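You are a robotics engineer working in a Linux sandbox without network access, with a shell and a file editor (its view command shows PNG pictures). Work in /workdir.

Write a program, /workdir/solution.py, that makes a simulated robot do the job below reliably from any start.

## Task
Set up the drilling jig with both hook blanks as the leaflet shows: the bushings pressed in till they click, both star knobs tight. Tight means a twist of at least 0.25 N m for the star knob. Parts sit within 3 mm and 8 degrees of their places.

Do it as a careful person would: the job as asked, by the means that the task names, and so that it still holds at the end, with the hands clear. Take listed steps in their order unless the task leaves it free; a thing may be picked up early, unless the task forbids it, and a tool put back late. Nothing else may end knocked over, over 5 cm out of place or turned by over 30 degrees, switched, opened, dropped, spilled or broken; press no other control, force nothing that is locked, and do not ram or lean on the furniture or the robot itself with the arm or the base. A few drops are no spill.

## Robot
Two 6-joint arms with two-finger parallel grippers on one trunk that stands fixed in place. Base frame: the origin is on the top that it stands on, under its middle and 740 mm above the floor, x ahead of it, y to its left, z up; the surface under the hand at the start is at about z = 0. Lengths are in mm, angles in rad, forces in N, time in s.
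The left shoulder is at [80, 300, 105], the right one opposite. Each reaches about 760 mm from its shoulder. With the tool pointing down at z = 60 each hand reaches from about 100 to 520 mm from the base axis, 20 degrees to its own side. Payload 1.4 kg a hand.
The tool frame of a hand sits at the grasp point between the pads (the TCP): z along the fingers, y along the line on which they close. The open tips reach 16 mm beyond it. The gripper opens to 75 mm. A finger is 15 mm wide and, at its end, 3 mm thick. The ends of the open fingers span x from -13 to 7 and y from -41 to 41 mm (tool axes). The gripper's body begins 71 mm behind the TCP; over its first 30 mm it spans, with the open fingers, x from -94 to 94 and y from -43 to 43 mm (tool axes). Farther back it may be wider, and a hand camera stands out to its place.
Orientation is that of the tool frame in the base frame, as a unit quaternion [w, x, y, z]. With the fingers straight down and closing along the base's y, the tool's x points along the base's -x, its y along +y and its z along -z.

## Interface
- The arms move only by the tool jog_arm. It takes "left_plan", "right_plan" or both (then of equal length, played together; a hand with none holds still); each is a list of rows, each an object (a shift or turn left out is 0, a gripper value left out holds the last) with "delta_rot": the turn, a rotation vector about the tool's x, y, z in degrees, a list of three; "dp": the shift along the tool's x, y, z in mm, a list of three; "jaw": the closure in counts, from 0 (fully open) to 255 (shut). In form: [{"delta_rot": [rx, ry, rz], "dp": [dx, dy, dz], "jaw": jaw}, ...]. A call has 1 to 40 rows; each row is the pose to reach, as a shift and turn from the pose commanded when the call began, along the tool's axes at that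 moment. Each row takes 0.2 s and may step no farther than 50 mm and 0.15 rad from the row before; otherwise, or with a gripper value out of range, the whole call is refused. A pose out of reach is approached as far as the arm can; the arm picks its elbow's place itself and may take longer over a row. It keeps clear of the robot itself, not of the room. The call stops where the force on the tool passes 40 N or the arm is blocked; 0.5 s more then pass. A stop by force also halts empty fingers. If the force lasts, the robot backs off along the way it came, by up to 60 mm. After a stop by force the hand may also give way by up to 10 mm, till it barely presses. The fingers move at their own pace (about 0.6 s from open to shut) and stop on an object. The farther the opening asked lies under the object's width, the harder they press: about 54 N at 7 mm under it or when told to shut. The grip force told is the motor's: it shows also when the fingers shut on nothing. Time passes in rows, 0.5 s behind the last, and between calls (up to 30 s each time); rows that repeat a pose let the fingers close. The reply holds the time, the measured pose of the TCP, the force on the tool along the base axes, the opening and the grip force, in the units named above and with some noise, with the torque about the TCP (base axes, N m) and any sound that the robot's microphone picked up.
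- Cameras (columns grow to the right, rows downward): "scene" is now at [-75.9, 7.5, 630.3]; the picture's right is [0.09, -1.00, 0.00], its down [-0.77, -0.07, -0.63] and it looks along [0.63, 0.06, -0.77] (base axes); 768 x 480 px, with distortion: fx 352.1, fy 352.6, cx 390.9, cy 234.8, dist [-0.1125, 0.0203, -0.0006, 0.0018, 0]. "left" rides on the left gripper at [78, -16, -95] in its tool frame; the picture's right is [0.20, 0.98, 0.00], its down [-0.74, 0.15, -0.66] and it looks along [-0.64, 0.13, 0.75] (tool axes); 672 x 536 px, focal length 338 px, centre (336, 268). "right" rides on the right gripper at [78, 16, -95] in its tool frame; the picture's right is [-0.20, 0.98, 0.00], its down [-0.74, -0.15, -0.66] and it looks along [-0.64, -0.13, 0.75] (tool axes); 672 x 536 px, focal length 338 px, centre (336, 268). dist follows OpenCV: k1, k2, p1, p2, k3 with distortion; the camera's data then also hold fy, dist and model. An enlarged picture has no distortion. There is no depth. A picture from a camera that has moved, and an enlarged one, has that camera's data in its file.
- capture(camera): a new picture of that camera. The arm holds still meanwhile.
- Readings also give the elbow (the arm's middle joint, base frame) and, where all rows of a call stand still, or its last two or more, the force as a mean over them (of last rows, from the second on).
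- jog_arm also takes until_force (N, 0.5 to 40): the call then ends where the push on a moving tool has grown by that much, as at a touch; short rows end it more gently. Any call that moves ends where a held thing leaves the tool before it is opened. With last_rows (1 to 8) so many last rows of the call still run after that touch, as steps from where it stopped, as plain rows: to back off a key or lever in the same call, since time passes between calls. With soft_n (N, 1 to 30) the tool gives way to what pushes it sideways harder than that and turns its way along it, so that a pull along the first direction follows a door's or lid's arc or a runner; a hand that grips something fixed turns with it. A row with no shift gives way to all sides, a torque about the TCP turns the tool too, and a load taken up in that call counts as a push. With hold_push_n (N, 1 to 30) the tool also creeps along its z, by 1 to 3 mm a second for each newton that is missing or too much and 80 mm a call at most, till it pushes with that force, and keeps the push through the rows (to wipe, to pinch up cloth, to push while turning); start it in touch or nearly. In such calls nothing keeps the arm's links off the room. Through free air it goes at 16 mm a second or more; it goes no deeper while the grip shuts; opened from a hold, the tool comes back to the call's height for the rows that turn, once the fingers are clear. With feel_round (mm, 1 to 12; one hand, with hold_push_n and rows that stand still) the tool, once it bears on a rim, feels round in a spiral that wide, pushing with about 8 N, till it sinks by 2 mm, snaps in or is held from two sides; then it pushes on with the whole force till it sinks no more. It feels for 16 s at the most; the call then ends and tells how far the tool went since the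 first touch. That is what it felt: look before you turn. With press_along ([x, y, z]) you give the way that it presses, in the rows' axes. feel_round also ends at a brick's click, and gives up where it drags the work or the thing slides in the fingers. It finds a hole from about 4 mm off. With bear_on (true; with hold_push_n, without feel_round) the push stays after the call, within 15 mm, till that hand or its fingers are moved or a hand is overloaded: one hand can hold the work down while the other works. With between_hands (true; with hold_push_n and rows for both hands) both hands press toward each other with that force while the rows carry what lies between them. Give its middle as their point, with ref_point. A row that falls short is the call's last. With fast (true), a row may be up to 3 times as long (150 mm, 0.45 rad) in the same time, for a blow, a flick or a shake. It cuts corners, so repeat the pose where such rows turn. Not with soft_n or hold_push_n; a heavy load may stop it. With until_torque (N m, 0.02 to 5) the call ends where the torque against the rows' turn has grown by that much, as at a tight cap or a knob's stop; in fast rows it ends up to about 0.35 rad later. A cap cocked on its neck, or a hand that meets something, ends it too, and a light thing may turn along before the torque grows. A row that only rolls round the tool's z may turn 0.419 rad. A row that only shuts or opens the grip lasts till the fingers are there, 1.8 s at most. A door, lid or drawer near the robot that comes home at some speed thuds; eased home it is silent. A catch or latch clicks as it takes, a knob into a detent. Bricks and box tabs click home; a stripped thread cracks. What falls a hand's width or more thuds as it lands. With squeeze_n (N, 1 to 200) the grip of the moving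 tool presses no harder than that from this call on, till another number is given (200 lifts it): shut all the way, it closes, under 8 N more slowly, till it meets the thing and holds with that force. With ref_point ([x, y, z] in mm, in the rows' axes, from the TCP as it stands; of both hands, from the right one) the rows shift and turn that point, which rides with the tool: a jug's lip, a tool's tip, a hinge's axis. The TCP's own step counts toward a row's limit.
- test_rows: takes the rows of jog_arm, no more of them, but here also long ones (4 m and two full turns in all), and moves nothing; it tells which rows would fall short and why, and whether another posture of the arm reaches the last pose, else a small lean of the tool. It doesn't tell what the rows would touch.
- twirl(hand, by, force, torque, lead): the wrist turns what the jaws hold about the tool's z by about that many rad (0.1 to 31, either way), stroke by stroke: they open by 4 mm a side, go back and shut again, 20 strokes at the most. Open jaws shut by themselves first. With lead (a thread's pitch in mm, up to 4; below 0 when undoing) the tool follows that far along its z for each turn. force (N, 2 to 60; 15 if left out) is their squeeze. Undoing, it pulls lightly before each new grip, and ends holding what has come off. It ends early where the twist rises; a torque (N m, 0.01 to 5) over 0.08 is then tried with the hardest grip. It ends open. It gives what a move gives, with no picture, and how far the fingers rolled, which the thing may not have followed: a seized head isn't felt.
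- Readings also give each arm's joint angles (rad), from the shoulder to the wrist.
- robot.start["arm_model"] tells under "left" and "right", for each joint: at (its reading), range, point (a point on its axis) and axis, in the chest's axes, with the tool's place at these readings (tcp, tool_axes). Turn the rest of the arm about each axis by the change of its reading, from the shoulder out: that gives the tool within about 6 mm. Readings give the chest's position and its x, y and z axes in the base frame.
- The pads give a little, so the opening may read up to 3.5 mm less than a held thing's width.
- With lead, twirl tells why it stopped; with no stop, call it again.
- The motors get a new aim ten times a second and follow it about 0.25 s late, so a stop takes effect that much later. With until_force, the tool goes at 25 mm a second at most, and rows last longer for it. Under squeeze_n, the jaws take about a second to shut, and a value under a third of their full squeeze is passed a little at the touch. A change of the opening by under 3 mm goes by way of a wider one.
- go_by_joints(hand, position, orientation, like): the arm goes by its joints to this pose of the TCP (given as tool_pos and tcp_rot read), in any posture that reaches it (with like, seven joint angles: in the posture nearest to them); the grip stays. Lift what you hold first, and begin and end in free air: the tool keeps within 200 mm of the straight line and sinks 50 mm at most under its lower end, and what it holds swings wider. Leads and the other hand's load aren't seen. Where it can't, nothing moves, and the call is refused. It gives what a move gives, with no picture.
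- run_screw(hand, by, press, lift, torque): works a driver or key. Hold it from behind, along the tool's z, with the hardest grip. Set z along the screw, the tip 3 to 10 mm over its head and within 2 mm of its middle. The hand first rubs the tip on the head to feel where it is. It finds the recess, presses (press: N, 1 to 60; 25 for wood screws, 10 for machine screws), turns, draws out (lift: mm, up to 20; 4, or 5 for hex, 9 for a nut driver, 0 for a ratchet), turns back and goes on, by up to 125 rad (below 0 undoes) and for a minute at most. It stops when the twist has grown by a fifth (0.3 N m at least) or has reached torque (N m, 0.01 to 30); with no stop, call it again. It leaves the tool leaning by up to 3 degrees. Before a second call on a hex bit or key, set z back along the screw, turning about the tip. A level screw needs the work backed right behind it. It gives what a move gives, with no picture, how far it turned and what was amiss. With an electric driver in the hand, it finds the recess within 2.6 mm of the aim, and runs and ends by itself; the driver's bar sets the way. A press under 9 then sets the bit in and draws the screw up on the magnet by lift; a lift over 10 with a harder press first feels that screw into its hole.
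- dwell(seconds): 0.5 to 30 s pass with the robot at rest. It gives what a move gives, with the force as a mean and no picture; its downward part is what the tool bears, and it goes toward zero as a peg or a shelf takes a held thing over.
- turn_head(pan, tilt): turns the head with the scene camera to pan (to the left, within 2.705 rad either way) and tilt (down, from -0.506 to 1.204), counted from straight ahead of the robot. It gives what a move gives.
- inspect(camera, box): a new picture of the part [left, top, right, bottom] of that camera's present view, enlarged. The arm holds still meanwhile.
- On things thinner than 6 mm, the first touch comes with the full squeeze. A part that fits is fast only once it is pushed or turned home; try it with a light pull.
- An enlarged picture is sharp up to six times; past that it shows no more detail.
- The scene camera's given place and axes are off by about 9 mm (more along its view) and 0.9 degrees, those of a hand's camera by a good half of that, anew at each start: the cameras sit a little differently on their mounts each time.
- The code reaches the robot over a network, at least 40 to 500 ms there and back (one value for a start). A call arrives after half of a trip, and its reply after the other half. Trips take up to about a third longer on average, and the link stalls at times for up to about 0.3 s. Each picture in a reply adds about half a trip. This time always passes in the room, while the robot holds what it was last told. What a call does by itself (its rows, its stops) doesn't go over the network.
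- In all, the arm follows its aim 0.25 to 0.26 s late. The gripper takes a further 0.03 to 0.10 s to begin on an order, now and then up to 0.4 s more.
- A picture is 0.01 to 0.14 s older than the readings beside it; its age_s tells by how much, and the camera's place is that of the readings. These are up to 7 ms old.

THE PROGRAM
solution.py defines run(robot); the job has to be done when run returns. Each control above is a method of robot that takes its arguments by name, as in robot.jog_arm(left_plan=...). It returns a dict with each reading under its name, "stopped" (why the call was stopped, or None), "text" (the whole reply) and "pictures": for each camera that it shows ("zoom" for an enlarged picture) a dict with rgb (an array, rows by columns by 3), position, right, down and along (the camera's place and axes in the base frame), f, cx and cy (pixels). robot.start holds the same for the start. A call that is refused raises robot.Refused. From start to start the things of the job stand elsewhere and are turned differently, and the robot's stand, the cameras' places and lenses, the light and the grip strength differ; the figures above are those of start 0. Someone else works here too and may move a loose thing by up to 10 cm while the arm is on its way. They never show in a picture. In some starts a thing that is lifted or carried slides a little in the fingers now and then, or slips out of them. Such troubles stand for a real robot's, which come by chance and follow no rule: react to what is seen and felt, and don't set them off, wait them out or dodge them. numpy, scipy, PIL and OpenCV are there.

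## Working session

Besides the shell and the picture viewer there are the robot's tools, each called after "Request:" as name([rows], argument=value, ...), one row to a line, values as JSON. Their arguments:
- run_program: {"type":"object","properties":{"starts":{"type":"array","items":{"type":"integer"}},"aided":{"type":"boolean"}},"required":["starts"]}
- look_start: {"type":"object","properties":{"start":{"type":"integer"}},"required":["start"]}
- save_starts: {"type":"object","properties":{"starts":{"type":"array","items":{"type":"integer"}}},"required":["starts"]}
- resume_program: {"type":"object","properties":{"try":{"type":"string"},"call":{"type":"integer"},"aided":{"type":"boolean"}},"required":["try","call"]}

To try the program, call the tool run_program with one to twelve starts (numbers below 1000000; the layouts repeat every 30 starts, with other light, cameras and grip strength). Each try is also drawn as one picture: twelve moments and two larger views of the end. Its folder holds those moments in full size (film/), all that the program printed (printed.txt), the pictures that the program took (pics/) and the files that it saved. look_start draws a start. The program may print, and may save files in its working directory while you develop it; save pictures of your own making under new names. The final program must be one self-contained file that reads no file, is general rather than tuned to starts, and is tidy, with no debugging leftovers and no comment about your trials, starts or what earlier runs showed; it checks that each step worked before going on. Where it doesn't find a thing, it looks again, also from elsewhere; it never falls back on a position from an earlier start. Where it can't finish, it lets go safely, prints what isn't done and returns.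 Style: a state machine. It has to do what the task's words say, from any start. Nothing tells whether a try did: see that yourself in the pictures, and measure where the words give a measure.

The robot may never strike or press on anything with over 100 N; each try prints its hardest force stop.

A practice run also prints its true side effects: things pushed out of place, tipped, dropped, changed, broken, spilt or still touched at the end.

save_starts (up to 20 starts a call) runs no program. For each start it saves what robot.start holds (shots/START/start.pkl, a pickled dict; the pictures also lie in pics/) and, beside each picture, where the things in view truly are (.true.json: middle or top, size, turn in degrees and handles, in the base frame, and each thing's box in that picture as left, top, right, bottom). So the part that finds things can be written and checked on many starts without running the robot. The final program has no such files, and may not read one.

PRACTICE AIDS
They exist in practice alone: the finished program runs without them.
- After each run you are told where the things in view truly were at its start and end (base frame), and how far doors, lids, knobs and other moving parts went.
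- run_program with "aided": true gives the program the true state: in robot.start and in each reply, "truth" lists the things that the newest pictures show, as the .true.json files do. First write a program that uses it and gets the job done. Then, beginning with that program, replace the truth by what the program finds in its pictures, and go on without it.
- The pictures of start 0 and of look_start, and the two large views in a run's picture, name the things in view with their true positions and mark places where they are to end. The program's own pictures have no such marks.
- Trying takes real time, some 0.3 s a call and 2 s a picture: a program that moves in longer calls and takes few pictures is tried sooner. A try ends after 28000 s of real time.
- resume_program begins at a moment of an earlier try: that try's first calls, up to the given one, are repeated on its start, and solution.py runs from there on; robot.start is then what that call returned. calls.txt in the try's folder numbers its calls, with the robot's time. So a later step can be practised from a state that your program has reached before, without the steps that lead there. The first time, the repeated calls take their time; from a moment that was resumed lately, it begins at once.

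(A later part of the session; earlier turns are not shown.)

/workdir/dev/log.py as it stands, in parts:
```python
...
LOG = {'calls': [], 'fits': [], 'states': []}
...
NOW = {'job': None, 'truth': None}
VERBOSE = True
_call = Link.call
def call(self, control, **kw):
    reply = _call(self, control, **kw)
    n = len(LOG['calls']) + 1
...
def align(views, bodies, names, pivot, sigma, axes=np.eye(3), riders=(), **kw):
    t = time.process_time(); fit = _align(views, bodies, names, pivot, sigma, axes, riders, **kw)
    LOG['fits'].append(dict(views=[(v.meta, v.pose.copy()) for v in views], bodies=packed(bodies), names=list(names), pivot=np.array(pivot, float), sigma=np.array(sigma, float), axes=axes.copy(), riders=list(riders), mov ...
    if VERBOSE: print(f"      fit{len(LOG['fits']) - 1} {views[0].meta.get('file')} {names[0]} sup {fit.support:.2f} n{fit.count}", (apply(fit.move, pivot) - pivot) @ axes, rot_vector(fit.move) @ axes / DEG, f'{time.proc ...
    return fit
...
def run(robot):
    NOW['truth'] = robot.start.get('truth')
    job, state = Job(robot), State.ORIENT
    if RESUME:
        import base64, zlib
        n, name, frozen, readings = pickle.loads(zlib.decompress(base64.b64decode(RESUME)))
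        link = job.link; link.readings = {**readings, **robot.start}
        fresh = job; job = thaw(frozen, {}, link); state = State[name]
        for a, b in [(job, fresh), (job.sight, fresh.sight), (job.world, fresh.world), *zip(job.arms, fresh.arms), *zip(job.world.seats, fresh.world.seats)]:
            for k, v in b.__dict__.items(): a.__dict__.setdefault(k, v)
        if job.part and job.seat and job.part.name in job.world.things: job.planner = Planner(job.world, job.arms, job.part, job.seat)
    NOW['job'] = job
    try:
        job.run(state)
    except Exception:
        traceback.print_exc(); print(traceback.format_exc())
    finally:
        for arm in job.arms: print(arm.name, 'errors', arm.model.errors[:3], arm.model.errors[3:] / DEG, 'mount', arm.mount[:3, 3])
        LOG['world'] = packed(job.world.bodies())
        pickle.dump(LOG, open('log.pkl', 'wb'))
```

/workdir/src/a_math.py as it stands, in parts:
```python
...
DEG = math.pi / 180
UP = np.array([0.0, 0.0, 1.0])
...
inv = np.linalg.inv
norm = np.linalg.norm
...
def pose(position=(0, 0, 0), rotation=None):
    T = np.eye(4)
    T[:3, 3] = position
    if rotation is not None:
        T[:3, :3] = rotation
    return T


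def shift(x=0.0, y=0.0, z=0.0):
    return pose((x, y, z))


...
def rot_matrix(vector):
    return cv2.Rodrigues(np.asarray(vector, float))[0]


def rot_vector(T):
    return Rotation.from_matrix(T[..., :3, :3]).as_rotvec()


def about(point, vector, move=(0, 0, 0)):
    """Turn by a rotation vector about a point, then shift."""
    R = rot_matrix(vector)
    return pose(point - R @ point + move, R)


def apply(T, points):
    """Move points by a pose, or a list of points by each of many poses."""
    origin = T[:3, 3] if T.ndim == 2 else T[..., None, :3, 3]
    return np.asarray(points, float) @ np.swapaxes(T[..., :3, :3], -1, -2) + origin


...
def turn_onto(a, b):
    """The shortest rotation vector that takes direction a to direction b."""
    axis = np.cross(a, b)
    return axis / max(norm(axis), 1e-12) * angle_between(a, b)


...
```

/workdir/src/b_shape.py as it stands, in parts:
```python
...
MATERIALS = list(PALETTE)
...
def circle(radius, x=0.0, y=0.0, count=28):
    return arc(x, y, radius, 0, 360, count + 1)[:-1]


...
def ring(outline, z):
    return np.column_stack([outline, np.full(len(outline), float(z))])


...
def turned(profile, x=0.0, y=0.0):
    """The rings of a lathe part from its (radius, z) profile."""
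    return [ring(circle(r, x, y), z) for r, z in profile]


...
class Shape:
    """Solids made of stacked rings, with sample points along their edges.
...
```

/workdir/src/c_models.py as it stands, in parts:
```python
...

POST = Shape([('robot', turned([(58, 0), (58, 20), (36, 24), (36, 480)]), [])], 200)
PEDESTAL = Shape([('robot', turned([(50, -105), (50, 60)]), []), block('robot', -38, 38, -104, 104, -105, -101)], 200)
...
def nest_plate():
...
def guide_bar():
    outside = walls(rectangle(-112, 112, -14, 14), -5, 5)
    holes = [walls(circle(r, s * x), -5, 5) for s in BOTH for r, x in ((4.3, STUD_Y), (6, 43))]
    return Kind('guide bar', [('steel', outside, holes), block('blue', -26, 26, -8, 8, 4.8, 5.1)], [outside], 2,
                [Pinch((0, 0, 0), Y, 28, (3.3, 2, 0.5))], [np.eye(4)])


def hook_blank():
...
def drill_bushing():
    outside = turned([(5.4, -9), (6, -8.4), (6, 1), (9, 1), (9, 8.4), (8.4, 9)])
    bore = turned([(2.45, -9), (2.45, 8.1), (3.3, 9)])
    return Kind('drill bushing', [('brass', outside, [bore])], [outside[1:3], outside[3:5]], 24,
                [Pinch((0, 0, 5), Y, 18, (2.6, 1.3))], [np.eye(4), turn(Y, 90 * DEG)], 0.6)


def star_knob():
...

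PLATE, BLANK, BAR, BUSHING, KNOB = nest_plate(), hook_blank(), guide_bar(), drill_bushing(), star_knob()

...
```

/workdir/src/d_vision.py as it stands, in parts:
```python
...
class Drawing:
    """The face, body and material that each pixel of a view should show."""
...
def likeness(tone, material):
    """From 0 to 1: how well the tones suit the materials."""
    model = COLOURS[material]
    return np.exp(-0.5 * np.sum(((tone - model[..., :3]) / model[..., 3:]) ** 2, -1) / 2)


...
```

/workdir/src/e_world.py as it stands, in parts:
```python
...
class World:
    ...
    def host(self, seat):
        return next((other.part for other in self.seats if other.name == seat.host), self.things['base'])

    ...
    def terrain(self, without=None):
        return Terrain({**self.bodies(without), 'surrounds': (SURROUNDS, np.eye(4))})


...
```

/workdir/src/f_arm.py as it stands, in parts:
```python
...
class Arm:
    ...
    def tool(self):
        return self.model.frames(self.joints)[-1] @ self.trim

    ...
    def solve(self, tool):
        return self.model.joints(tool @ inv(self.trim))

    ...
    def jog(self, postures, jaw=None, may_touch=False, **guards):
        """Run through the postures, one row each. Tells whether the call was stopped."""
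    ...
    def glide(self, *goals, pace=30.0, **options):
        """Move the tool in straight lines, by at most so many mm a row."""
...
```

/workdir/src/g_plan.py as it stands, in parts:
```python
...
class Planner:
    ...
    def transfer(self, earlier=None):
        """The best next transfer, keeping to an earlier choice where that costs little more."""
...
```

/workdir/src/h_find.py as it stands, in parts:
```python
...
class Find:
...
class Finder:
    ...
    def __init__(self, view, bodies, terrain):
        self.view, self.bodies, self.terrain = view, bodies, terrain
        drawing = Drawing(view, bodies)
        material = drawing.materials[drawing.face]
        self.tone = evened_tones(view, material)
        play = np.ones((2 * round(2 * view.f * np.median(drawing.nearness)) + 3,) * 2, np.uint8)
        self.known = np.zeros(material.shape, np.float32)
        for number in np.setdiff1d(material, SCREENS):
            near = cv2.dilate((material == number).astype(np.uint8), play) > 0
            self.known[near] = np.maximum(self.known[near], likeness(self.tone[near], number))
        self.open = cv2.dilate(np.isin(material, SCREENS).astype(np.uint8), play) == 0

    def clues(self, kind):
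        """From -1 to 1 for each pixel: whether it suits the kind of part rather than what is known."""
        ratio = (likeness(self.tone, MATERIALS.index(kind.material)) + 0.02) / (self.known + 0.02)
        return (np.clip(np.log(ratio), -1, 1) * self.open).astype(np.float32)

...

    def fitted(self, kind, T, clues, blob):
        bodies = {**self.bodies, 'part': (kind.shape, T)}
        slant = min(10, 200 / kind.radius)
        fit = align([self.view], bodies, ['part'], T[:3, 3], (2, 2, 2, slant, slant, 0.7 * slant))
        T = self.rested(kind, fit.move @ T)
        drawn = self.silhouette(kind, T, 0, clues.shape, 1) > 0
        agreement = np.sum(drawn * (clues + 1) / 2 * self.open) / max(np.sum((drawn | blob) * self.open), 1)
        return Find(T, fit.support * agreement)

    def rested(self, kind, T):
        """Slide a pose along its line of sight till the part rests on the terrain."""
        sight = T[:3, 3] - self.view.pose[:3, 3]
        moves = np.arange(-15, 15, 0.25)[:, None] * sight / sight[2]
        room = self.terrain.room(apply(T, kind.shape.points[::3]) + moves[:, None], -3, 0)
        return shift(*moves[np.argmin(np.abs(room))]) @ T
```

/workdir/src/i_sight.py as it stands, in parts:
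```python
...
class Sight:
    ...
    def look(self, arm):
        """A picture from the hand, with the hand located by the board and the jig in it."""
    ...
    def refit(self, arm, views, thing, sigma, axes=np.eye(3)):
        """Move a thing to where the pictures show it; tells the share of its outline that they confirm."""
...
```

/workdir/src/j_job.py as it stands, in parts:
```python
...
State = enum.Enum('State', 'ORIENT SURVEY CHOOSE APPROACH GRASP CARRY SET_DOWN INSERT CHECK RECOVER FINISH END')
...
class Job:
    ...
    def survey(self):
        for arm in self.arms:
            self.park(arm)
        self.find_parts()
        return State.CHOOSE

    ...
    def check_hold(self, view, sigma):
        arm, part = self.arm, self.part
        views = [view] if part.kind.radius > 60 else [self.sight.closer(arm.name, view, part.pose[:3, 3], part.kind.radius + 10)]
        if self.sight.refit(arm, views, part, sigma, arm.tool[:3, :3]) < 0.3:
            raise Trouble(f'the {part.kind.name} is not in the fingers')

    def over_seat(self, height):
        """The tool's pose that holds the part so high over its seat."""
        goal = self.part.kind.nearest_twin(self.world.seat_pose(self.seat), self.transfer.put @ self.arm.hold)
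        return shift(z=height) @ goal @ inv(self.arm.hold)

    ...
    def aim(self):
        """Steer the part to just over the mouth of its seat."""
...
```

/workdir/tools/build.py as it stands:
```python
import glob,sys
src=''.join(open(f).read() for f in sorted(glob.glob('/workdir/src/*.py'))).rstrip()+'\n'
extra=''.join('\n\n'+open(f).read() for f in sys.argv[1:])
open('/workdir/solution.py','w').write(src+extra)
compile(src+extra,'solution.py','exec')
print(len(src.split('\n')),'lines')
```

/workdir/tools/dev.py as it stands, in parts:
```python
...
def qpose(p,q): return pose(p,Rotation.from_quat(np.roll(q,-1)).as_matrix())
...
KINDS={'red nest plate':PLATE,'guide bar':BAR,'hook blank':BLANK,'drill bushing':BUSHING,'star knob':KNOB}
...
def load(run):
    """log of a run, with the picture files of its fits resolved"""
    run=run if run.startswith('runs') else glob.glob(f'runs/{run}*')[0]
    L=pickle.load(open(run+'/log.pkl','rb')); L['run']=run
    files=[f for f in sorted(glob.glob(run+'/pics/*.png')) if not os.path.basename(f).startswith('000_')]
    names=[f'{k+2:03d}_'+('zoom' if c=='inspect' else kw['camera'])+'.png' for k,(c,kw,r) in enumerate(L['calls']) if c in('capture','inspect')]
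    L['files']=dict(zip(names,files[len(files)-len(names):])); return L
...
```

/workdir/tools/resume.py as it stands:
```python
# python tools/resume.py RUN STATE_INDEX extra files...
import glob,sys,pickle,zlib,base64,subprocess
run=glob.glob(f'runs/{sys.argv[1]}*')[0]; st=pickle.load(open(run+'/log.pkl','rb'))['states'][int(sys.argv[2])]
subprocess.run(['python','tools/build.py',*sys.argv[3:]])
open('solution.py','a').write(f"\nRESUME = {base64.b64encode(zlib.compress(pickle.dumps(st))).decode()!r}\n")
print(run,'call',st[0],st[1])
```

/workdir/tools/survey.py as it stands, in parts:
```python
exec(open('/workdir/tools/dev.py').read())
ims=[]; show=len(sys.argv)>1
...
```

```bash
cd /workdir; python - <<'E'
def sub(f,a,b,c=1):
    s=open(f).read(); assert s.count(a)>=1,(f,a); open(f,'w').write(s.replace(a,b,c))
sub('src/c_models.py',"POST = Shape([('robot', turned([(58, 0), (58, 20), (36, 24), (36, 480)]), [])], 200)",
"POST = Shape([('robot', [*turned([(58, 0), (58, 20), (36, 24)]), ring(circle(36, -150), 480)], [])], 200)")
f='src/h_find.py'
sub(f,'''        ratio = (likeness(self.tone, MATERIALS.index(kind.material)) + 0.02) / (self.known + 0.02)
''','''        rivals = np.max([self.known, *(0.3 * fit for other, fit in self.suits.items() if other is not kind)], 0)
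        ratio = (self.suits[kind] + 0.02) / (rivals + 0.02)
''')
sub(f,'''        self.open = cv2''','''        self.suits = {kind: likeness(self.tone, MATERIALS.index(kind.material)) for kind in KINDS}
        self.open = cv2''')
s=open(f).read()
s=s[:s.index("    def fitted(")]+'''    def fitted(self, kind, T, clues, blob):
        """The pose near T in which the part's edges meet the picture's, and how well it covers its blob."""
        slant = min(10, 200 / kind.radius)
        fit = align([self.view], {**self.bodies, 'part': (kind.shape, T)}, ['part'], T[:3, 3], (2, 2, 2, slant, slant, slant))
        drawing = Drawing(self.view, {'part': (kind.shape, fit.move @ T)})
        drawn = (drawing.materials == MATERIALS.index(kind.material))[drawing.face] & self.open
        agreement = np.sum(clues[drawn] + 1) / 2 / max(np.sum(drawn | blob), 1)
        return Find(self.rested(kind, fit.move @ T), fit.support * agreement)

    def rested(self, kind, T):
        """Level a pose that is nearly level, and slide it along its line of sight till it rests on the terrain."""
        for axis in [Z] if kind.round else [Y, Z]:
            tilt = turn_onto(T[:3, axis], UP * np.sign(T[2, axis]))
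            if norm(tilt) < (12 if kind.round else 5) * DEG:
                T = about(T[:3, 3], tilt) @ T
        sight = T[:3, 3] - self.view.pose[:3, 3]
        moves = np.arange(-15, 15, 0.25)[:, None] * sight / sight[2]
        room = self.terrain.room(apply(T, kind.shape.points[::3]) + moves[:, None], -2, 0)
        return shift(*moves[np.argmin(np.abs(room))]) @ T
'''
open(f,'w').write(s)
sub('src/c_models.py',"PLATE, BLANK, BAR, BUSHING, KNOB = nest_plate(), hook_blank(), guide_bar(), drill_bushing(), star_knob()",
"KINDS = PLATE, BLANK, BAR, BUSHING, KNOB = nest_plate(), hook_blank(), guide_bar(), drill_bushing(), star_knob()")
for f in ('tools/dev.py','tools/survey.py','dev/aided.py'):
    s=open(f).read().replace('KINDS','NAMED'); open(f,'w').write(s)
E
python tools/survey.py
```

```text
runs/010_start0
  1.1s plat 0.83 d1 y-0 | blan 0.92 d2 t9/10 y-0 | blan 0.89 d2 y0 | bush 0.22 d396 t90/0 | knob 0.04 d336 t121/0
  2.3s plat 0.85 d2 y-1 | bar 0.93 d4 t8/0 y-180 | blan 0.69 d1 t9/10 y-0 | blan 0.24 d278 t91/10 y-163 | bush 0.84 d1 | knob 0.74 d12 t101/0 | knob 0.11 d108 t101/0 | knob 0.08 d260 t59/0 | knob 0.00 d353 t156/0
  1.6s bar 0.87 d4 t9/0 y0 | blan 0.25 d280 t89/10 y15 | bush 0.93 d0 | bush 0.88 d1 | knob 0.76 d12 t100/0 | knob 0.11 d107 t76/0
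runs/010_start8
  1.4s plat 0.83 d1 y-0 | blan 0.92 d1 y-0 | blan 0.67 d1 y0 | bush 0.15 d558 t73/0 | bush 0.06 d551 t79/0 | knob 0.09 d358 t59/0
  1.7s plat 0.91 d1 y-0 | bar 0.93 d4 t6/0 y0 | blan 0.45 d465 t104/0 y-160 | blan 0.27 d472 t104/0 y20 | blan 0.00 d207 t90/0 y95 | knob 0.80 d0 | knob 0.08 d172 t101/0
  2.0s bar 0.94 d4 t6/0 y0 | blan 0.41 d465 t104/0 y-161 | blan 0.26 d473 t105/0 y19 | bush 0.95 d0 | bush 0.93 d0 | knob 0.80 d0 | knob 0.68 d1 | knob 0.08 d172 t101/0
runs/012_start1
  1.3s plat 0.89 d1 y-0 | blan 0.89 d1 y0 | blan 0.83 d15 y0 | blan 0.00 d296 t180/0 y74 | bush 0.21 d727 t127/0 | knob 0.16 d401 t133/53
  2.2s plat 0.88 d1 y-0 | bar 0.94 d1 y0 | blan 0.88 d1 y-0 | blan 0.27 d488 t9/0 y165 | blan 0.00 d322 t90/0 y74 | knob 0.58 d1 t54/53 | knob 0.48 d7 t26/0 | knob 0.09 d200 t101/0 | knob 0.00 d217 t126/53
  2.0s bar 0.91 d1 y0 | blan 0.29 d477 t101/0 y167 | blan 0.19 d492 t180/0 y-16 | bush 0.91 d1 | bush 0.89 d1 | knob 0.89 d7 t180/0 | knob 0.59 d1 t54/53 | knob 0.09 d200 t101/0
runs/012_start11
  1.1s plat 0.62 d1 y-0 | blan 0.89 d2 y-0 | blan 0.77 d2 y0 | knob 0.16 d367 t120/0
  2.8s plat 0.64 d1 y-0 | bar 0.90 d1 y0 | blan 0.61 d2 y0 | blan 0.34 d284 t85/0 y48 | bush 0.93 d1 | knob 0.80 d1 | knob 0.46 d197 t112/0 | knob 0.16 d451 t74/0 | knob 0.14 d367 t120/0 | knob 0.11 d114 t68/0
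  2.1s bar 0.93 d1 y0 | blan 0.35 d284 t86/0 y48 | bush 0.95 d1 | bush 0.92 d2 | knob 0.76 d5 t51/0 | knob 0.70 d7 t160/0 | knob 0.40 d196 t112/0 | knob 0.11 d114 t68/0
runs/012_start13
  1.3s plat 0.71 d1 y-0 | blan 0.93 d1 y-0 | blan 0.93 d1 t17/18 y-1 | bush 0.88 d1 | bush 0.19 d334 t76/0 | knob 0.22 d286 t68/0
  2.1s plat 0.74 d1 y-0 | bar 0.56 d1 y-180 | blan 0.31 d425 t94/0 y-72 | blan 0.21 d261 t90/0 y-166 | blan 0.00 d184 t180/0 y-140 | bush 0.90 d1 | bush 0.28 d323 t85/0 | knob 0.89 d6 t154/0 | knob 0.11 d195 t106/0
  1.7s bar 0.83 d0 y-180 | blan 0.31 d425 t93/0 y-71 | blan 0.00 d248 t90/0 y91 | bush 0.88 d0 | knob 0.92 d1 | knob 0.91 d1 | knob 0.11 d198 t71/0
runs/012_start14
  1.6s plat 0.73 d2 y-0 | blan 0.91 d2 y-1 | blan 0.87 d3 y0 | bush 0.11 d383 t107/0 | knob 0.08 d594 t40/99 | knob 0.06 d336 t69/99
  1.9s plat 0.75 d2 y-0 | bar 0.93 d1 y0 | blan 0.68 d2 y-1 | blan 0.35 d241 t83/0 y92 | bush 0.90 d1 | knob 0.14 d116 t114/0 | knob 0.04 d341 t72/99 | knob 0.00 d488 t155/99
  1.6s bar 0.93 d1 y0 | blan 0.33 d241 t83/0 y91 | bush 0.91 d3 t113/0 | bush 0.91 d0 | knob 0.87 d1 | knob 0.15 d118 t114/0
runs/012_start16
  1.3s plat 0.60 d1 y-0 | blan 0.90 d1 t90/90 y1 | blan 0.82 d2 y0 | blan 0.00 d242 t90/0 y-146 | knob 0.25 d508 t132/0 | knob 0.21 d478 t50/0
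  2.3s plat 0.62 d1 y-0 | bar 0.89 d1 y0 | blan 0.42 d566 t90/90 y83 | blan 0.34 d560 t88/90 y83 | blan 0.00 d378 t90/0 y-133 | bush 0.91 d5 t127/0 | bush 0.85 d1 t81/180 | knob 0.85 d1 | knob 0.37 d69 t72/0 | knob 0.13 d165 t71/0
  1.9s bar 0.89 d1 y0 | blan 0.42 d566 t91/90 y83 | blan 0.36 d560 t88/90 y85 | bush 0.92 d1 | bush 0.86 d1 t78/180 | knob 0.88 d1 | knob 0.38 d65 t109/0 | knob 0.12 d163 t71/0
runs/012_start18
  1.0s plat 0.60 d0 y-0 | blan 0.97 d1 t12/13 y0 | blan 0.93 d1 y0 | knob 0.11 d573 t45/0
  1.4s plat 0.59 d0 y-0 | bar 0.92 d0 y0 | blan 0.30 d512 t90/0 y-38 | knob 0.16 d146 t72/0 | knob 0.07 d326 t118/0
  1.6s bar 0.91 d0 y0 | blan 0.33 d513 t90/0 y-39 | bush 0.88 d1 | bush 0.85 d6 t65/26 | knob 0.89 d1 | knob 0.88 d1 | knob 0.17 d146 t72/0
runs/012_start19
  0.9s plat 0.73 d1 y-1 | blan 0.64 d1 y-0 | bush 0.35 d434 t58/0 | bush 0.26 d493 t125/0
  1.7s plat 0.72 d1 y-1 | bar 0.95 d1 y0 | blan 0.14 d410 y107 | blan 0.00 d206 t180/0 y41 | bush 0.91 d1 | knob 0.77 d1 | knob 0.12 d118 t104/0
  1.9s bar 0.94 d1 y0 | blan 0.23 d399 t84/0 y118 | blan 0.19 d408 t101/0 y-55 | bush 0.91 d1 | bush 0.91 d1 | knob 0.73 d1 | knob 0.73 d9 t180/0 | knob 0.10 d118 t102/0
runs/012_start2
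  1.7s plat 0.61 d1 y-0 | blan 0.93 d1 y-0 | blan 0.89 d1 y-1 | bush 0.06 d406 t98/0 | knob 0.20 d722 t112/90 | knob 0.10 d444 t40/0 | knob 0.04 d436 t128/90
  2.6s plat 0.64 d1 y-0 | bar 0.94 d1 y0 | blan 0.87 d1 y-1 | blan 0.35 d325 t84/0 y-51 | bush 0.87 d1 | bush 0.87 d1 | knob 0.09 d444 t41/0 | knob 0.07 d188 t116/0 | knob 0.07 d435 t118/90 | knob 0.05 d298 t113/90
  2.2s bar 0.89 d1 y0 | blan 0.34 d323 t84/0 y-54 | bush 0.90 d1 | bush 0.87 d1 | knob 0.57 d5 t163/90 | knob 0.44 d8 t18/0 | knob 0.08 d319 t122/90 | knob 0.07 d188 t46/0
runs/012_start3
  2.0s plat 0.71 d1 y-0 | blan 0.90 d1 y0 | blan 0.85 d1 t10/16 y0 | bush 0.89 d1 | bush 0.17 d305 t101/0 | bush 0.13 d247 t107/0 | knob 0.15 d310 t119/0 | knob 0.15 d460 t68/0 | knob 0.11 d568 t126/0
  2.5s plat 0.73 d1 y-0 | bar 0.76 d1 y-180 | blan 0.52 d4 t0/16 y5 | blan 0.31 d377 t97/16 y-90 | bush 0.92 d1 | bush 0.00 d294 t100/0 | knob 0.78 d1 | knob 0.15 d312 t119/0 | knob 0.13 d193 t60/0 | knob 0.12 d132 t104/0
  1.8s bar 0.64 d1 y180 | blan 0.31 d377 t97/16 y-90 | bush 0.90 d4 t153/0 | knob 0.90 d1 | knob 0.85 d1 | knob 0.12 d133 t105/0 | knob 0.11 d171 t60/0
runs/012_start5
  1.7s plat 0.54 d1 y-0 | blan 0.96 d1 y-1 | blan 0.83 d1 t11/11 y0 | bush 0.08 d342 t100/0 | bush 0.08 d319 t78/0 | knob 0.16 d529 t67/0 | knob 0.09 d513 t37/0
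  2.6s plat 0.54 d1 y-0 | bar 0.92 d1 y-180 | blan 0.98 d2 y-2 | blan 0.32 d477 t89/0 y-81 | bush 0.92 d1 | bush 0.89 d1 | bush 0.09 d317 t75/0 | knob 0.86 d1 | knob 0.39 d82 t109/0 | knob 0.11 d83 t72/0
  2.2s bar 0.91 d1 y-180 | blan 0.34 d476 t89/0 y-79 | bush 0.91 d1 | bush 0.86 d1 | knob 0.84 d1 | knob 0.66 d6 t159/0 | knob 0.36 d81 t72/0 | knob 0.11 d83 t72/0
runs/012_start7
  1.2s plat 0.77 d0 y-0 | blan 0.97 d1 y-0 | blan 0.93 d1 y0 | bush 0.85 d1 | knob 0.12 d162 t60/0
  3.2s plat 0.78 d0 y-0 | bar 0.94 d0 y0 | blan 0.96 d1 y-0 | blan 0.33 d519 t83/0 y-75 | bush 0.91 d1 | bush 0.20 d208 t113/0 | knob 0.86 d1 | knob 0.69 d5 t166/0 | knob 0.36 d97 t115/0 | knob 0.13 d63 t60/0 | knob 0.09 d195 t60/0 | knob 0.07 d115 t116/0
  2.0s bar 0.92 d1 y0 | blan 0.34 d519 t83/0 y-75 | knob 0.84 d1 | knob 0.84 d1 | knob 0.35 d97 t115/0 | knob 0.11 d64 t60/0 | knob 0.05 d121 t49/0
runs/012_start9
  1.6s plat 0.71 d1 y-0 | blan 0.88 d1 y-0 | blan 0.84 d2 t8/10 y1 | bush 0.67 d6 t80/156 | bush 0.14 d318 t114/156 | knob 0.12 d440 t57/90 | knob 0.03 d373 t102/90
  2.5s plat 0.71 d1 y-0 | bar 0.89 d1 y-180 | blan 0.87 d1 t9/10 y1 | blan 0.33 d246 t94/10 y168 | bush 0.92 d1 | bush 0.49 d1 t156/156 | knob 0.13 d310 t57/90 | knob 0.11 d216 t76/0 | knob 0.09 d471 t58/90
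  1.9s bar 0.91 d1 y-180 | blan 0.32 d246 t94/10 y168 | bush 0.93 d1 | knob 0.71 d13 t92/0 | knob 0.65 d5 t40/90 | knob 0.15 d314 t121/90 | knob 0.12 d216 t105/0
```

```bash
cd /workdir; python - <<'E'
def sub(f,a,b,c=1):
    s=open(f).read(); assert s.count(a)>=1,(f,a); open(f,'w').write(s.replace(a,b,c))
f='dev/log.py'
sub(f,"VERBOSE = True\n","""VERBOSE = True
say, TRACE = print, []
def print(*a): TRACE.append(' '.join(map(str, a)))
""")
sub(f,"traceback.print_exc(); print(traceback.format_exc())","say(traceback.format_exc()[-600:]); print(traceback.format_exc())")
sub(f,"        pickle.dump(LOG, open('log.pkl', 'wb'))","""        pickle.dump(LOG, open('log.pkl', 'wb')); open('trace.txt', 'w').write('\\n'.join(TRACE) + '\\n')
        say(' / '.join(t[:110] for t in TRACE if not t.startswith((' ', '==', 'left errors', 'right errors')))[-700:])""")
E
grep -n "INSERT" runs/010_start0/printed.txt runs/010_start8/printed.txt | cut -c1-100
cat > dev/x_ins.py <<'E'
def spiral(count, radius, turns):
    k = np.arange(1, count + 1) / count
    return (radius * np.minimum(0.35 + k, 1) * np.minimum((1 - k) * 8, 1))[:, None] * np.stack([np.cos(2 * np.pi * turns * k), np.sin(2 * np.pi * turns * k), 0 * k], 1)
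def insert(self):
    arm, seat, part = self.arm, self.seat, self.part
    rng = np.random.default_rng(1)
    for trial in range(18):
        how = 'ABC'[trial % 3]
        if how == 'A': err = np.r_[rng.normal(size=2) * 0.7, 0]
        self.aim(); h0 = arm.hold.copy()
        mouth = shift(*err) @ self.over_seat(seat.entry)
        down = lambda: dict(press_along=(-arm.tool[2, :3]).tolist())
        if how == 'A':
            arm.jog(arm.solve(np.array([shift(*p) @ shift(z=1.5) @ mouth for p in spiral(24, 3.5, 3)])), may_touch=True, hold_push_n=1.5, **down())
        if how == 'B':
            arm.jog(arm.solve(np.array([shift(*p) @ shift(z=z) @ mouth for p, z in zip(spiral(24, 2.2, 3.5), np.linspace(1, -4, 24))])), may_touch=True)
        if how == 'C':
            arm.jog(arm.solve(np.array([shift(z=z) @ mouth for z in (1.5, 0, -1.5, -3, -4)])), may_touch=True)
        z1 = (arm.tool - mouth)[2, 3]; F = self.link.readings[arm.name + '_wrist_force']
        arm.jog([arm.joints] * 4, may_touch=True, hold_push_n=2, **down())
        z2 = (arm.tool - mouth)[2, 3]
        self.check_hold(self.sight.look(arm), (1, 0.4, 1.5, 2, 2, 0.7))
        miss = apply(part.pose, part.kind.bulk) - apply(self.over_seat(0) @ arm.hold, part.kind.bulk)
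        print(f' R {how} err {err[:2]} z {z1:.1f} {z2:.1f} F {F} miss', miss.mean(0), f'{miss[:, 2].min():.1f} {miss[:, 2].max():.1f} pivot', rot_vector(arm.hold @ inv(h0)) / DEG, 'hold', (rot_vector(arm.hold @ self.transfer.grip.tool) / DEG))
        arm.glide(shift(z=seat.entry + 6 - miss[:, 2].min()) @ arm.tool, pace=5)
        arm.glide(shift(*rng.normal(size=2) * 3) @ self.over_seat(seat.entry + 9), pace=5)
    return State.END
Job.insert = insert
E

```

```text
runs/010_start0/printed.txt:36:== [6] call 33 t45 INSERT nest plate 
runs/010_start0/printed.txt:79:== [12] call 57 t82 INSERT left blank 
runs/010_start0/printed.txt:99:== [13] call 69 t106 INSERT left blank 
runs/010_start0/printed.txt:109:== [14] call 75 t127 INSERT left blank 
runs/010_start0/printed.txt:157:== [20] call 106 t171 INSERT right blank 
runs/010_start0/printed.txt:197:== [26] call 130 t201 INSERT guide bar 
runs/010_start0/printed.txt:240:== [32] call 154 t241 INSERT left bushing 
runs/010_start0/printed.txt:255:== [33] call 163 t264 INSERT left bushing 
runs/010_start0/printed.txt:265:== [34] call 169 t284 INSERT left bushing 
runs/010_start0/printed.txt:314:== [40] call 201 t319 INSERT right bushing 
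runs/010_start0/printed.txt:348:== [46] call 224 t348 INSERT left knob 
runs/010_start8/printed.txt:35:== [6] call 32 t42 INSERT nest plate 
runs/010_start8/printed.txt:74:== [12] call 55 t67 INSERT left blank 
runs/010_start8/printed.txt:99:== [13] call 70 t92 INSERT left blank 
runs/010_start8/printed.txt:133:== [19] call 93 t130 INSERT right blank 
runs/010_start8/printed.txt:178:== [25] call 120 t174 INSERT guide bar 
runs/010_start8/printed.txt:221:== [31] call 144 t214 INSERT left bushing 
runs/010_start8/printed.txt:264:== [37] call 172 t241 INSERT right bushing 
```

```bash
cd /workdir; python tools/resume.py 010_start0 12 dev/log.py dev/aided.py dev/x_ins.py
```

```text
1585 lines
runs/010_start0 call 57 INSERT
```

Request:
resume_program(try="010_start0", call=57, aided=true)

```text
start 0: the program ran to its end; ended at 317 s after 238 calls; force stops 0; side effects: dj blank1 is still touched; picture: runs/013_start0/film.png
truly, at the start (base frame, mm): red nest plate middle [308.0, 248.0, 23.0], turned 0.0 degrees; guide bar middle [308.0, -132.0, 24.0], turned 0.0 degrees; hook blank middle [148.0, 134.0, 16.0], turned -14.0 degrees; hook blank middle [379.0, 426.0, 10.0], turned -16.0 degrees; drill bushing middle [318.0, -278.0, 20.0], turned 8.0 degrees; star knob middle [158.0, -303.0, 13.0], turned 145.0 degrees; drill bushing middle [415.0, 9.0, 20.0], turned -135.0 degrees; star knob middle [426.0, -50.0, 24.0], turned -115.0 degrees; jig base middle [323.0, 48.0, 41.0], turned -90.0 degrees; jig build board middle [308.0, 48.0, 11.0], turned -90.0 degrees; drilling jig leaflet middle [577.0, 6.0, 133.0], turned -88.0 degrees
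truly, at the end (base frame, mm): red nest plate middle [325.0, 48.0, 33.0], turned -90.0 degrees; guide bar middle [308.0, -132.0, 24.0], turned 0.0 degrees; hook blank middle [147.0, 134.0, 16.0], turned -14.0 degrees; hook blank middle [327.0, 89.0, 58.0], turned -90.0 degrees; drill bushing middle [318.0, -278.0, 20.0], turned 8.0 degrees; star knob middle [158.0, -303.0, 13.0], turned 145.0 degrees; drill bushing middle [415.0, 9.0, 20.0], turned -135.0 degrees; star knob middle [426.0, -50.0, 24.0], turned -115.0 degrees; jig base middle [323.0, 49.0, 41.0], turned -90.0 degrees; jig build board middle [308.0, 48.0, 11.0], turned -90.0 degrees; drilling jig leaflet middle [577.0, 6.0, 133.0], turned -88.0 degrees
```

```bash
cd /workdir; grep "^ R" runs/013_start0/trace.txt | sort -s -k2,2; sed -n 1,24p runs/013_start0/trace.txt | cut -c1-220
```

```text
 R A err [0.24 0.58] z -4.5 -7.2 F [0.0, -1.5, 1.1] miss [-0.48  0.5   2.48] 2.2 2.7 pivot [-0.44  0.57  0.01] hold [-0.6  -0.59 -0.02]
 R A err [0.26 0.21] z -8.3 -8.9 F [-1.7, 1.4, 0.4] miss [ 1.07 -1.23 -1.39] -1.9 -0.9 pivot [-0.28 -0.69  0.44] hold [-0.22 -2.18  0.34]
 R A err [ 0.03 -0.2 ] z -9.2 -9.2 F [2.3, -2.5, 2.6] miss [-0.51  0.21  0.55] 0.4 0.7 pivot [-0.29  0.74 -0.02] hold [-0.21 -0.7  -0.07]
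 R A err [-1.9  -1.32] z -1.5 -1.3 F [2.0, -2.5, 6.8] miss [-4.5  -4.61  7.39] 7.2 7.6 pivot [0.28 0.17 0.06] hold [ 0.28 -1.32  0.02]
 R A err [-0.26  1.43] z -9.0 -9.1 F [1.4, -2.9, 1.6] miss [-0.46 -0.03  0.45] 0.2 0.7 pivot [-0.22  0.79 -0.04] hold [-0.13 -0.82 -0.04]
 R A err [-0.86 -0.48] z -1.4 -1.1 F [1.0, -1.9, 5.1] miss [-2.8  -3.62  7.39] 7.0 7.8 pivot [0.28 0.31 0.06] hold [ 0.36 -1.3   0.04]
 R B err [0.24 0.58] z -4.3 -6.6 F [2.1, -1.9, 0.3] miss [0.98 0.03 1.92] 1.1 2.8 pivot [-1.44  0.41 -0.47] hold [-1.54 -1.03 -0.51]
 R B err [0.26 0.21] z -5.9 -8.4 F [0.7, -0.1, 0.3] miss [ 0.45 -1.48 -1.28] -2.4 -0.2 pivot [ 0.85 -0.64  0.45] hold [-0.21 -2.17  0.29]
 R B err [ 0.03 -0.2 ] z -2.0 -4.5 F [-1.0, 1.0, -0.7] miss [-0.07 -0.05  5.25] 4.6 5.9 pivot [-0.05  1.    0.1 ] hold [-0.03 -0.49  0.05]
 R B err [-1.9  -1.32] z -1.6 -1.5 F [-1.2, -0.5, 4.6] miss [ 1.12 -1.01  6.53] 6.0 7.1 pivot [-0.02  0.   -0.01] hold [ 0.06 -1.55 -0.04]
 R B err [-0.26  1.43] z -1.5 -1.5 F [-0.3, 1.3, 3.0] miss [ 0.79 -2.    7.32] 7.0 7.7 pivot [ 0.04  0.04 -0.01] hold [ 0.14 -1.57 -0.06]
 R B err [-0.86 -0.48] z -1.8 -1.7 F [1.2, -2.2, 6.8] miss [1.9  0.98 6.95] 6.8 7.1 pivot [ 1.03 -0.03  0.05] hold [ 0.06 -1.68 -0.04]
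 R C err [0.24 0.58] z -2.1 -1.6 F [2.2, -1.3, 8.8] miss [-0.93  0.26  7.79] 7.7 7.9 pivot [ 0.24  0.65 -0.01] hold [ 0.13 -0.81 -0.03]
 R C err [0.26 0.21] z -2.3 -2.2 F [2.2, -2.7, 5.7] miss [1.39 2.13 8.07] 7.4 8.7 pivot [-0.09  0.97  0.09] hold [-0.02 -0.54  0.06]
 R C err [ 0.03 -0.2 ] z -2.6 -2.9 F [-0.5, -1.0, 3.3] miss [-0.63  0.9   6.69] 6.1 7.3 pivot [0.02 0.98 0.1 ] hold [ 0.06 -0.53  0.04]
 R C err [-1.9  -1.32] z -1.6 -1.2 F [0.4, -2.0, 7.4] miss [-1.72 -1.94  7.54] 7.4 7.6 pivot [0.08 0.14 0.07] hold [ 0.17 -1.44  0.05]
 R C err [-0.26  1.43] z -1.9 -1.7 F [2.1, -3.8, 7.4] miss [0.67 0.41 4.69] 3.9 5.5 pivot [ 0.3  -1.22  0.79] hold [ 0.42 -2.86  0.75]
 R C err [-0.86 -0.48] z -1.4 -1.5 F [2.6, -2.3, 4.4] miss [-1.12  0.22  7.61] 7.6 7.6 pivot [0.13 0.26 0.04] hold [ 0.22 -1.43  0.02]
      fit0 002_left.png board sup 0.65 n798 [-0.16  0.89  0.06] [-0.08 -0.26  0.23] 0.1s
      fit1 002_left.png nest plate 0 sup 0.78 n221 [-0.11  0.04  0.73] [-0.07 -0.    0.06] 0.1s
      fit2 003_zoom.png hook blank 1 sup 0.80 n105 [ 0.05 -0.07 -0.16] [-0.01 -0.1   0.05] 0.1s
   aim [0.72 1.71 3.  ] [ 0.43  1.54 -2.7 ]
    #3 t84.1 jog_a l n1  tool [ 9.23 50.78 64.64] F [0.8, -1.6, 0.1] Tz 0.0 w 23.0 53.6  
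      fit3 005_left.png board sup 0.67 n760 [0.53 0.33 0.22] [-0.03  0.03 -0.03] 0.1s
      fit4 005_left.png nest plate 0 sup 0.80 n217 [ 0.01 -0.05  0.18] [-0.04  0.01  0.04] 0.1s
      fit5 006_zoom.png hook blank 1 sup 0.79 n106 [0.   0.01 0.01] [-0.02  0.02 -0.02] 0.1s
   aim [1.03 1.16 2.4 ] [0.76 0.98 2.14]
    #6 t86.0 jog_a l n1  tool [ 9.87 52.52 65.13] F [1.2, -0.3, -0.9] Tz -0.02 w 23.0 54.3  
      fit6 008_left.png board sup 0.71 n756 [0.03 0.67 0.13] [ 0.12 -0.07  0.18] 0.1s
      fit7 008_left.png nest plate 0 sup 0.76 n223 [-0.08 -0.16  0.06] [-0.02 -0.03 -0.02] 0.1s
      fit8 009_zoom.png hook blank 1 sup 0.76 n106 [ 0.01 -0.   -0.02] [-0.01  0.02 -0.01] 0.1s
   aim [0.59 0.56 1.54] [-0.56 -0.54  1.51]
    #9 t92.4 jog_a l n24 {'hold_push_n': 1.5, 'press_along': [-0.018748686029444274, 0.0023988857363705096, 0.9998213501018036]} tool [ 9.08 50.71 58.99] F [0.0, -1.5, 1.1] Tz 0.01 w 23.0 54.3  
    #10 t93.9 jog_a l n4 {'hold_push_n': 2, 'press_along': [-0.010278589880532062, 0.00526228349426266, 0.9999333272586196]} tool [ 9.11 50.94 56.29] F [1.4, -0.8, 0.5] Tz -0.02 w 23.0 54.0  
      fit9 012_left.png board sup 0.67 n745 [ 0.36 -0.02 -0.33] [ 0.04  0.09 -0.11] 0.1s
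      fit10 013_zoom.png hook blank 1 sup 0.70 n56 [ 0.98  0.04 -1.29] [-0.44  0.57  0.01] 0.1s
 R A err [0.24 0.58] z -4.5 -7.2 F [0.0, -1.5, 1.1] miss [-0.48  0.5   2.48] 2.2 2.7 pivot [-0.44  0.57  0.01] hold [-0.6  -0.59 -0.02]
    #13 t96.3 jog_a l n3  tool [ 9.17 50.86 66.32] F [0.7, -1.9, -0.4] Tz 0.03 w 23.0 53.7  
    #14 t97.4 jog_a l n2  tool [10.94 46.71 72.49] F [-2.9, 2.5, -1.1] Tz -0.03 w 23.0 53.8  
      fit11 016_left.png board sup 0.73 n779 [-1.45 -1.08  0.11] [-0.05  0.13 -0.23] 0.1s
      fit12 016_left.png nest plate 0 sup 0.83 n236 [ 0.04 -0.11 -0.  ] [ 0.04 -0.    0.07] 0.1s
      fit13 017_zoom.png hook blank 1 sup 0.78 n103 [-0.89 -0.01  1.07] [ 0.55 -0.78 -0.06] 0.1s
```

```bash
cd /workdir; cat > /tmp/s.py <<'E'
exec(open('/workdir/tools/dev.py').read())
L=pickle.load(open('runs/013_start0/log.pkl','rb'))
prev=L['states'][0][3]; prev=qpose(prev['left_tool_pos'],prev['left_tcp_rot']); cmd=prev.copy(); n=0
for c,kw,r in L['calls']:
    now=qpose(r['left_tool_pos'],r['left_tcp_rot'])
    if c=='jog_arm':
        row=kw['left_plan'][-1]; D=pose(row['dp'],rot_matrix(np.array(row['delta_rot'])*DEG))
        want=(prev@D)[:3,3]-prev[:3,3]; cmd=cmd@D
        if 'hold_push_n' in kw: cmd=now.copy()
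        n+=1
        if n<48: print(len(kw['left_plan']),'HP' if 'hold_push_n' in kw else '  ','want',want,'got',now[:3,3]-prev[:3,3],'err',now[:3,3]-prev[:3,3]-want,'cum',now[:3,3]-cmd[:3,3])
    elif norm(now[:3,3]-prev[:3,3])>.25: print('     drift',now[:3,3]-prev[:3,3])
    prev=now
E
python /tmp/s.py
```

```text
Traceback (most recent call last):
  File "/tmp/s.py", line 3, in <module>
    prev=L['states'][0][3]; prev=qpose(prev['left_tool_pos'],prev['left_tcp_rot']); cmd=prev.copy(); n=0
         ~~~~~~~~~~~^^^
IndexError: list index out of range
```

```bash
cd /workdir; sed -i "s/^prev=L\['states'\].*/prev=L['calls'][0][2]; prev=qpose(prev['left_tool_pos'],prev['left_tcp_rot']); cmd=prev.copy(); n=0/" /tmp/s.py; python /tmp/s.py
```

```text
Traceback (most recent call last):
  File "/tmp/s.py", line 3, in <module>
    prev=L['calls'][0][2]; prev=qpose(prev['left_tool_pos'],prev['left_tcp_rot']); cmd=prev.copy(); n=0
                                      ~~~~^^^^^^^^^^^^^^^^^
KeyError: 'left_tool_pos'
```

```bash
cd /workdir; sed -i "s/^prev=L\['calls'\]\[0\]\[2\]/L['calls']=[c for c in L['calls'] if 'left_tool_pos' in c[2]]; prev=L['calls'][0][2]/" /tmp/s.py; python /tmp/s.py; python -c "
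import pickle
L=pickle.load(open('/workdir/runs/013_start0/log.pkl','rb')); print(L['calls'][0]); print(L['calls'][2][2]['text'])"
```

```text
1    want [ 0.26  1.54 -2.78] got [0. 0. 0.] err [-0.26 -1.54  2.78] cum [-0.26 -1.54  2.78]
1    want [0.67 1.05 2.08] got [1.2 2.1 0.7] err [ 0.53  1.05 -1.38] cum [ 0.29 -0.5   1.4 ]
24 HP want [-0.33  0.05  0.01] got [-0.8 -1.2 -6. ] err [-0.47 -1.25 -6.01] cum [0. 0. 0.]
4 HP want [-0. -0.  0.] got [ 0.   0.2 -2.7] err [ 0.   0.2 -2.7] cum [0. 0. 0.]
3    want [ 0.09  0.12 11.79] got [0.5 0.  9.7] err [ 0.41 -0.12 -2.09] cum [ 0.41 -0.12 -2.09]
2    want [ 1.19 -4.22  4.87] got [ 1.8 -4.1  6.2] err [0.61 0.12 1.33] cum [ 1.03  0.01 -0.76]
1    want [-3.25  3.17 -6.09] got [-3.7  3.  -5.4] err [-0.45 -0.17  0.69] cum [ 0.63 -0.17 -0.11]
24    want [ 0.67  0.2  -7.67] got [ 1.5  0.6 -8. ] err [ 0.83  0.4  -0.33] cum [ 1.47  0.21 -0.43]
4 HP want [-0. -0. -0.] got [-0.4 -0.4 -2.3] err [-0.4 -0.4 -2.3] cum [0. 0. 0.]
3    want [ 0.12  0.12 12.94] got [0.3 0.4 9.9] err [ 0.18  0.28 -3.04] cum [ 0.18  0.28 -3.04]
2    want [2.27 1.24 5.36] got [1.1 1.3 6.7] err [-1.17  0.06  1.34] cum [-0.96  0.33 -1.71]
1    want [-1.5  -0.04 -6.93] got [-0.9  0.7 -5. ] err [0.6  0.74 1.93] cum [-0.3   1.09  0.21]
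1    want [-0.93 -1.36 -1.33] got [-0.1 -1.2 -1.5] err [ 0.83  0.16 -0.17] cum [0.54 1.26 0.03]
1    want [-1.02 -0.92 -0.49] got [-1.5 -0.6 -0.4] err [-0.48  0.32  0.09] cum [0.06 1.59 0.11]
5    want [ 0.63  0.2  -6.87] got [ 0.1 -0.3 -4.9] err [-0.53 -0.5   1.97] cum [-0.5   1.14  2.09]
4 HP want [ 0.  0. -0.] got [ 0.  -0.1  0.5] err [ 0.  -0.1  0.5] cum [0. 0. 0.]
2    want [0.06 0.06 6.33] got [-0.1 -0.1  3. ] err [-0.16 -0.16 -3.33] cum [-0.16 -0.16 -3.33]
2    want [-0.6   1.63  6.19] got [-0.5  0.6  6.6] err [ 0.1  -1.03  0.41] cum [-0.06 -1.19 -2.92]
1    want [ 1.24 -0.45 -4.74] got [ 1.9  0.4 -2. ] err [0.66 0.85 2.74] cum [ 0.6  -0.32 -0.18]
24 HP want [ 0.93  0.41 -4.75] got [  0.8  -1.5 -14.6] err [-0.13 -1.91 -9.85] cum [0. 0. 0.]
4 HP want [-0.  0. -0.] got [ 0.   0.8 -0.6] err [ 0.   0.8 -0.6] cum [0. 0. 0.]
4    want [ 0.13  0.15 15.91] got [-0.1  0.1 12.7] err [-0.23 -0.05 -3.21] cum [-0.23 -0.05 -3.21]
2    want [-0.71  2.71  5.81] got [-0.6  2.5  6.3] err [ 0.11 -0.21  0.49] cum [-0.1  -0.28 -2.71]
1    want [-0.6  -2.5  -6.75] got [ 0.  -0.2 -4.3] err [0.6  2.3  2.45] cum [ 0.48  2.04 -0.26]
1    want [-0.3  -1.89 -2.63] got [-0.7 -1.5 -2.3] err [-0.4   0.39  0.33] cum [0.1  2.44 0.06]
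24    want [ 0.24 -0.75 -7.43] got [ 0.9 -1.5 -9.3] err [ 0.66 -0.75 -1.87] cum [ 0.81  1.74 -1.81]
4 HP want [0. 0. 0.] got [-0.3  0.4 -2.5] err [-0.3  0.4 -2.5] cum [0. 0. 0.]
4    want [ 0.15  0.14 16.36] got [ 0.3  0.3 14.5] err [ 0.15  0.16 -1.86] cum [ 0.15  0.16 -1.86]
1    want [-3.26  0.43  3.82] got [-3.1 -1.3  3.9] err [ 0.16 -1.73  0.08] cum [ 0.31 -1.58 -1.79]
1    want [ 2.03  1.54 -6.28] got [ 0.9  1.9 -5.7] err [-1.13  0.36  0.58] cum [-0.82 -1.27 -1.22]
1    want [ 2.66  0.85 -0.61] got [2.  0.9 0. ] err [-0.66  0.05  0.61] cum [-1.48 -1.23 -0.63]
5    want [ 0.76 -0.09 -7.82] got [ 1.4  0.3 -6.1] err [0.64 0.39 1.72] cum [-0.88 -0.82  1.09]
4 HP want [ 0. -0. -0.] got [0.3 0.1 0.1] err [0.3 0.1 0.1] cum [0. 0. 0.]
2    want [0.06 0.06 6.61] got [-0.3 -0.3  4. ] err [-0.36 -0.36 -2.61] cum [-0.36 -0.36 -2.61]
2    want [-2.21  0.27  4.97] got [-1.8  0.4  5. ] err [0.41 0.13 0.03] cum [ 0.06 -0.23 -2.57]
24 HP want [ 0.37 -1.2  -5.65] got [  0.1  -2.4 -16.3] err [ -0.27  -1.2  -10.65] cum [0. 0. 0.]
4 HP want [-0.  0.  0.] got [-0.2 -0.1  0. ] err [-0.2 -0.1 -0. ] cum [0. 0. 0.]
3    want [ 0.12  0.12 13.65] got [-0.4  0.7 12.2] err [-0.52  0.58 -1.45] cum [-0.52  0.58 -1.45]
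1    want [-1.36 -1.5   4.25] got [-1.5 -0.9  4. ] err [-0.14  0.6  -0.25] cum [-0.64  1.17 -1.7 ]
24    want [  0.82  -0.36 -10.97] got [ 1.9 -1.1 -9. ] err [ 1.08 -0.74  1.97] cum [0.38 0.5  0.26]
4 HP want [ 0. -0.  0.] got [-0.3  0.1 -2.5] err [-0.3  0.1 -2.5] cum [0. 0. 0.]
2    want [0.09 0.09 9.39] got [ 0.6 -0.1  6.6] err [ 0.51 -0.19 -2.79] cum [ 0.51 -0.19 -2.79]
2    want [-0.28 -0.34  5.13] got [0.2 0.7 5.6] err [0.48 1.04 0.47] cum [ 1.    0.84 -2.32]
1    want [-0.19  1.45 -4.54] got [ 0.   0.6 -2.3] err [ 0.19 -0.85  2.24] cum [ 1.22  0.01 -0.08]
5    want [-0.07  0.56 -9.67] got [-0.7  0.8 -8.3] err [-0.63  0.24  1.37] cum [0.71 0.22 1.28]
4 HP want [ 0.  0. -0.] got [ 0.  -0.1 -0.3] err [-0.  -0.1 -0.3] cum [0. 0. 0.]
2    want [0.07 0.07 7.92] got [-0.3  0.3  4. ] err [-0.37  0.23 -3.92] cum [-0.37  0.23 -3.92]
('capture', {'camera': 'left'}, {'stopped': None, 'text': 'taken', 'taken': ''})
time: 84.1
left_tool_pos: [316.6, 95.5, 63.3]
left_tcp_rot: [-0.003, 0.711, 0.703, -0.003]
left_wrist_force: [0.8, -1.6, 0.1]
left_torque: [-0.03, 0.02, 0.0]
left_gripper_width: 23.0
left_grasp_force: 53.6
left_joint angles: [0.768, 0.351, 0.0, 1.656, 1.14, 1.566, -0.813]
left_elbow: [140.0, 223.0, 352.9]
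right_tool_pos: [432.6, -299.0, 278.2]
right_tcp_rot: [0.537, -0.004, 0.843, 0.0]
right_wrist_force: [0.6, -0.7, 0.4]
right_torque: [-0.05, -0.01, 0.01]
right_gripper_width: 74.9
right_grasp_force: 0.0
right_joint angles: [0.002, -0.347, 0.0, 1.892, 0.463, 1.567, -0.005]
right_elbow: [-10.0, -300.1, 353.1]
left joints allow a turn about the tool's z of: [1.222, -2.967]
chest position: [0.1, -0.1, 105.1]
chest axes: [[1.0, 0.0, 0.0], [0.0, 1.0, 0.0], [0.0, 0.0, 1.0]]
head pan, tilt: [0.002, 0.859]
```

```bash
cd /workdir; cat > dev/x_ins.py <<'E'
def spiral(first, last, turns):
    k = np.arange(1, 6 * turns + 1)
    return np.linspace(first, last, len(k))[:, None] * np.stack([np.cos(k * 60 * DEG), np.sin(k * 60 * DEG), 0 * k], 1)
def insert(self):
    arm, seat, part = self.arm, self.seat, self.part
    rng = np.random.default_rng(1)
    down = lambda: dict(press_along=(-arm.tool[2, :3]).tolist())
    for trial in range(16):
        how = 'AB'[trial % 2]
        if how == 'A': err = np.r_[rng.normal(size=2) * 0.4, 0]; off = rng.normal(size=2) * 2
        arm.glide(shift(*off) @ self.over_seat(seat.entry + 9), pace=5)
        at = self.over_seat(seat.entry + 4)
        if how == 'A': arm.jog(arm.solve(np.array([shift(*p) @ at for p in spiral(3, 0, 2)])))
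        else: arm.glide(at)
        view = self.sight.look(arm); h0 = arm.hold.copy()
        self.sight.refit(arm, [view], self.world.host(seat), (0.5, 0.5, 0.3, 0.1, 0.1, 0.2))
        self.check_hold(view, (1, 0.4, 0.7, 1, 1.5, 0.7))
        mouth = shift(*err) @ self.over_seat(seat.entry); zs = []; before = (arm.tool - mouth)[:3, 3]
        for first, last, z in ((0.5, 3, 1.5), (3, 4.5, -1)):
            base = shift(z=z) @ mouth if z > 0 else centre @ np.eye(4)
            path = spiral(first, last, 3)
            arm.jog(arm.solve(np.array([shift(*p) @ base for p in [*path, np.zeros(3)]])), may_touch=True, hold_push_n=1.5, **down())
            zs.append((arm.tool - mouth)[:3, 3]); centre = pose((*mouth[:2, 3], arm.tool[2, 3]), mouth[:3, :3])
            if zs[-1][2] < -3.5: break
        print(f' R {how} err {err[:2]} before', before, 'z', *zs, 'F', self.link.readings[arm.name + '_wrist_force'], 'pivot', rot_vector(arm.hold @ inv(h0)) / DEG, 'hold', (rot_vector(arm.hold @ self.transfer.grip.tool) / DEG), self.link.readings.get('heard'))
        arm.glide(shift(z=7 - zs[-1][2]) @ arm.tool, pace=5)
    return State.END
Job.insert = insert
E
python tools/resume.py 010_start0 32 dev/log.py dev/aided.py dev/x_ins.py
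```

```text
1585 lines
runs/010_start0 call 154 INSERT
```

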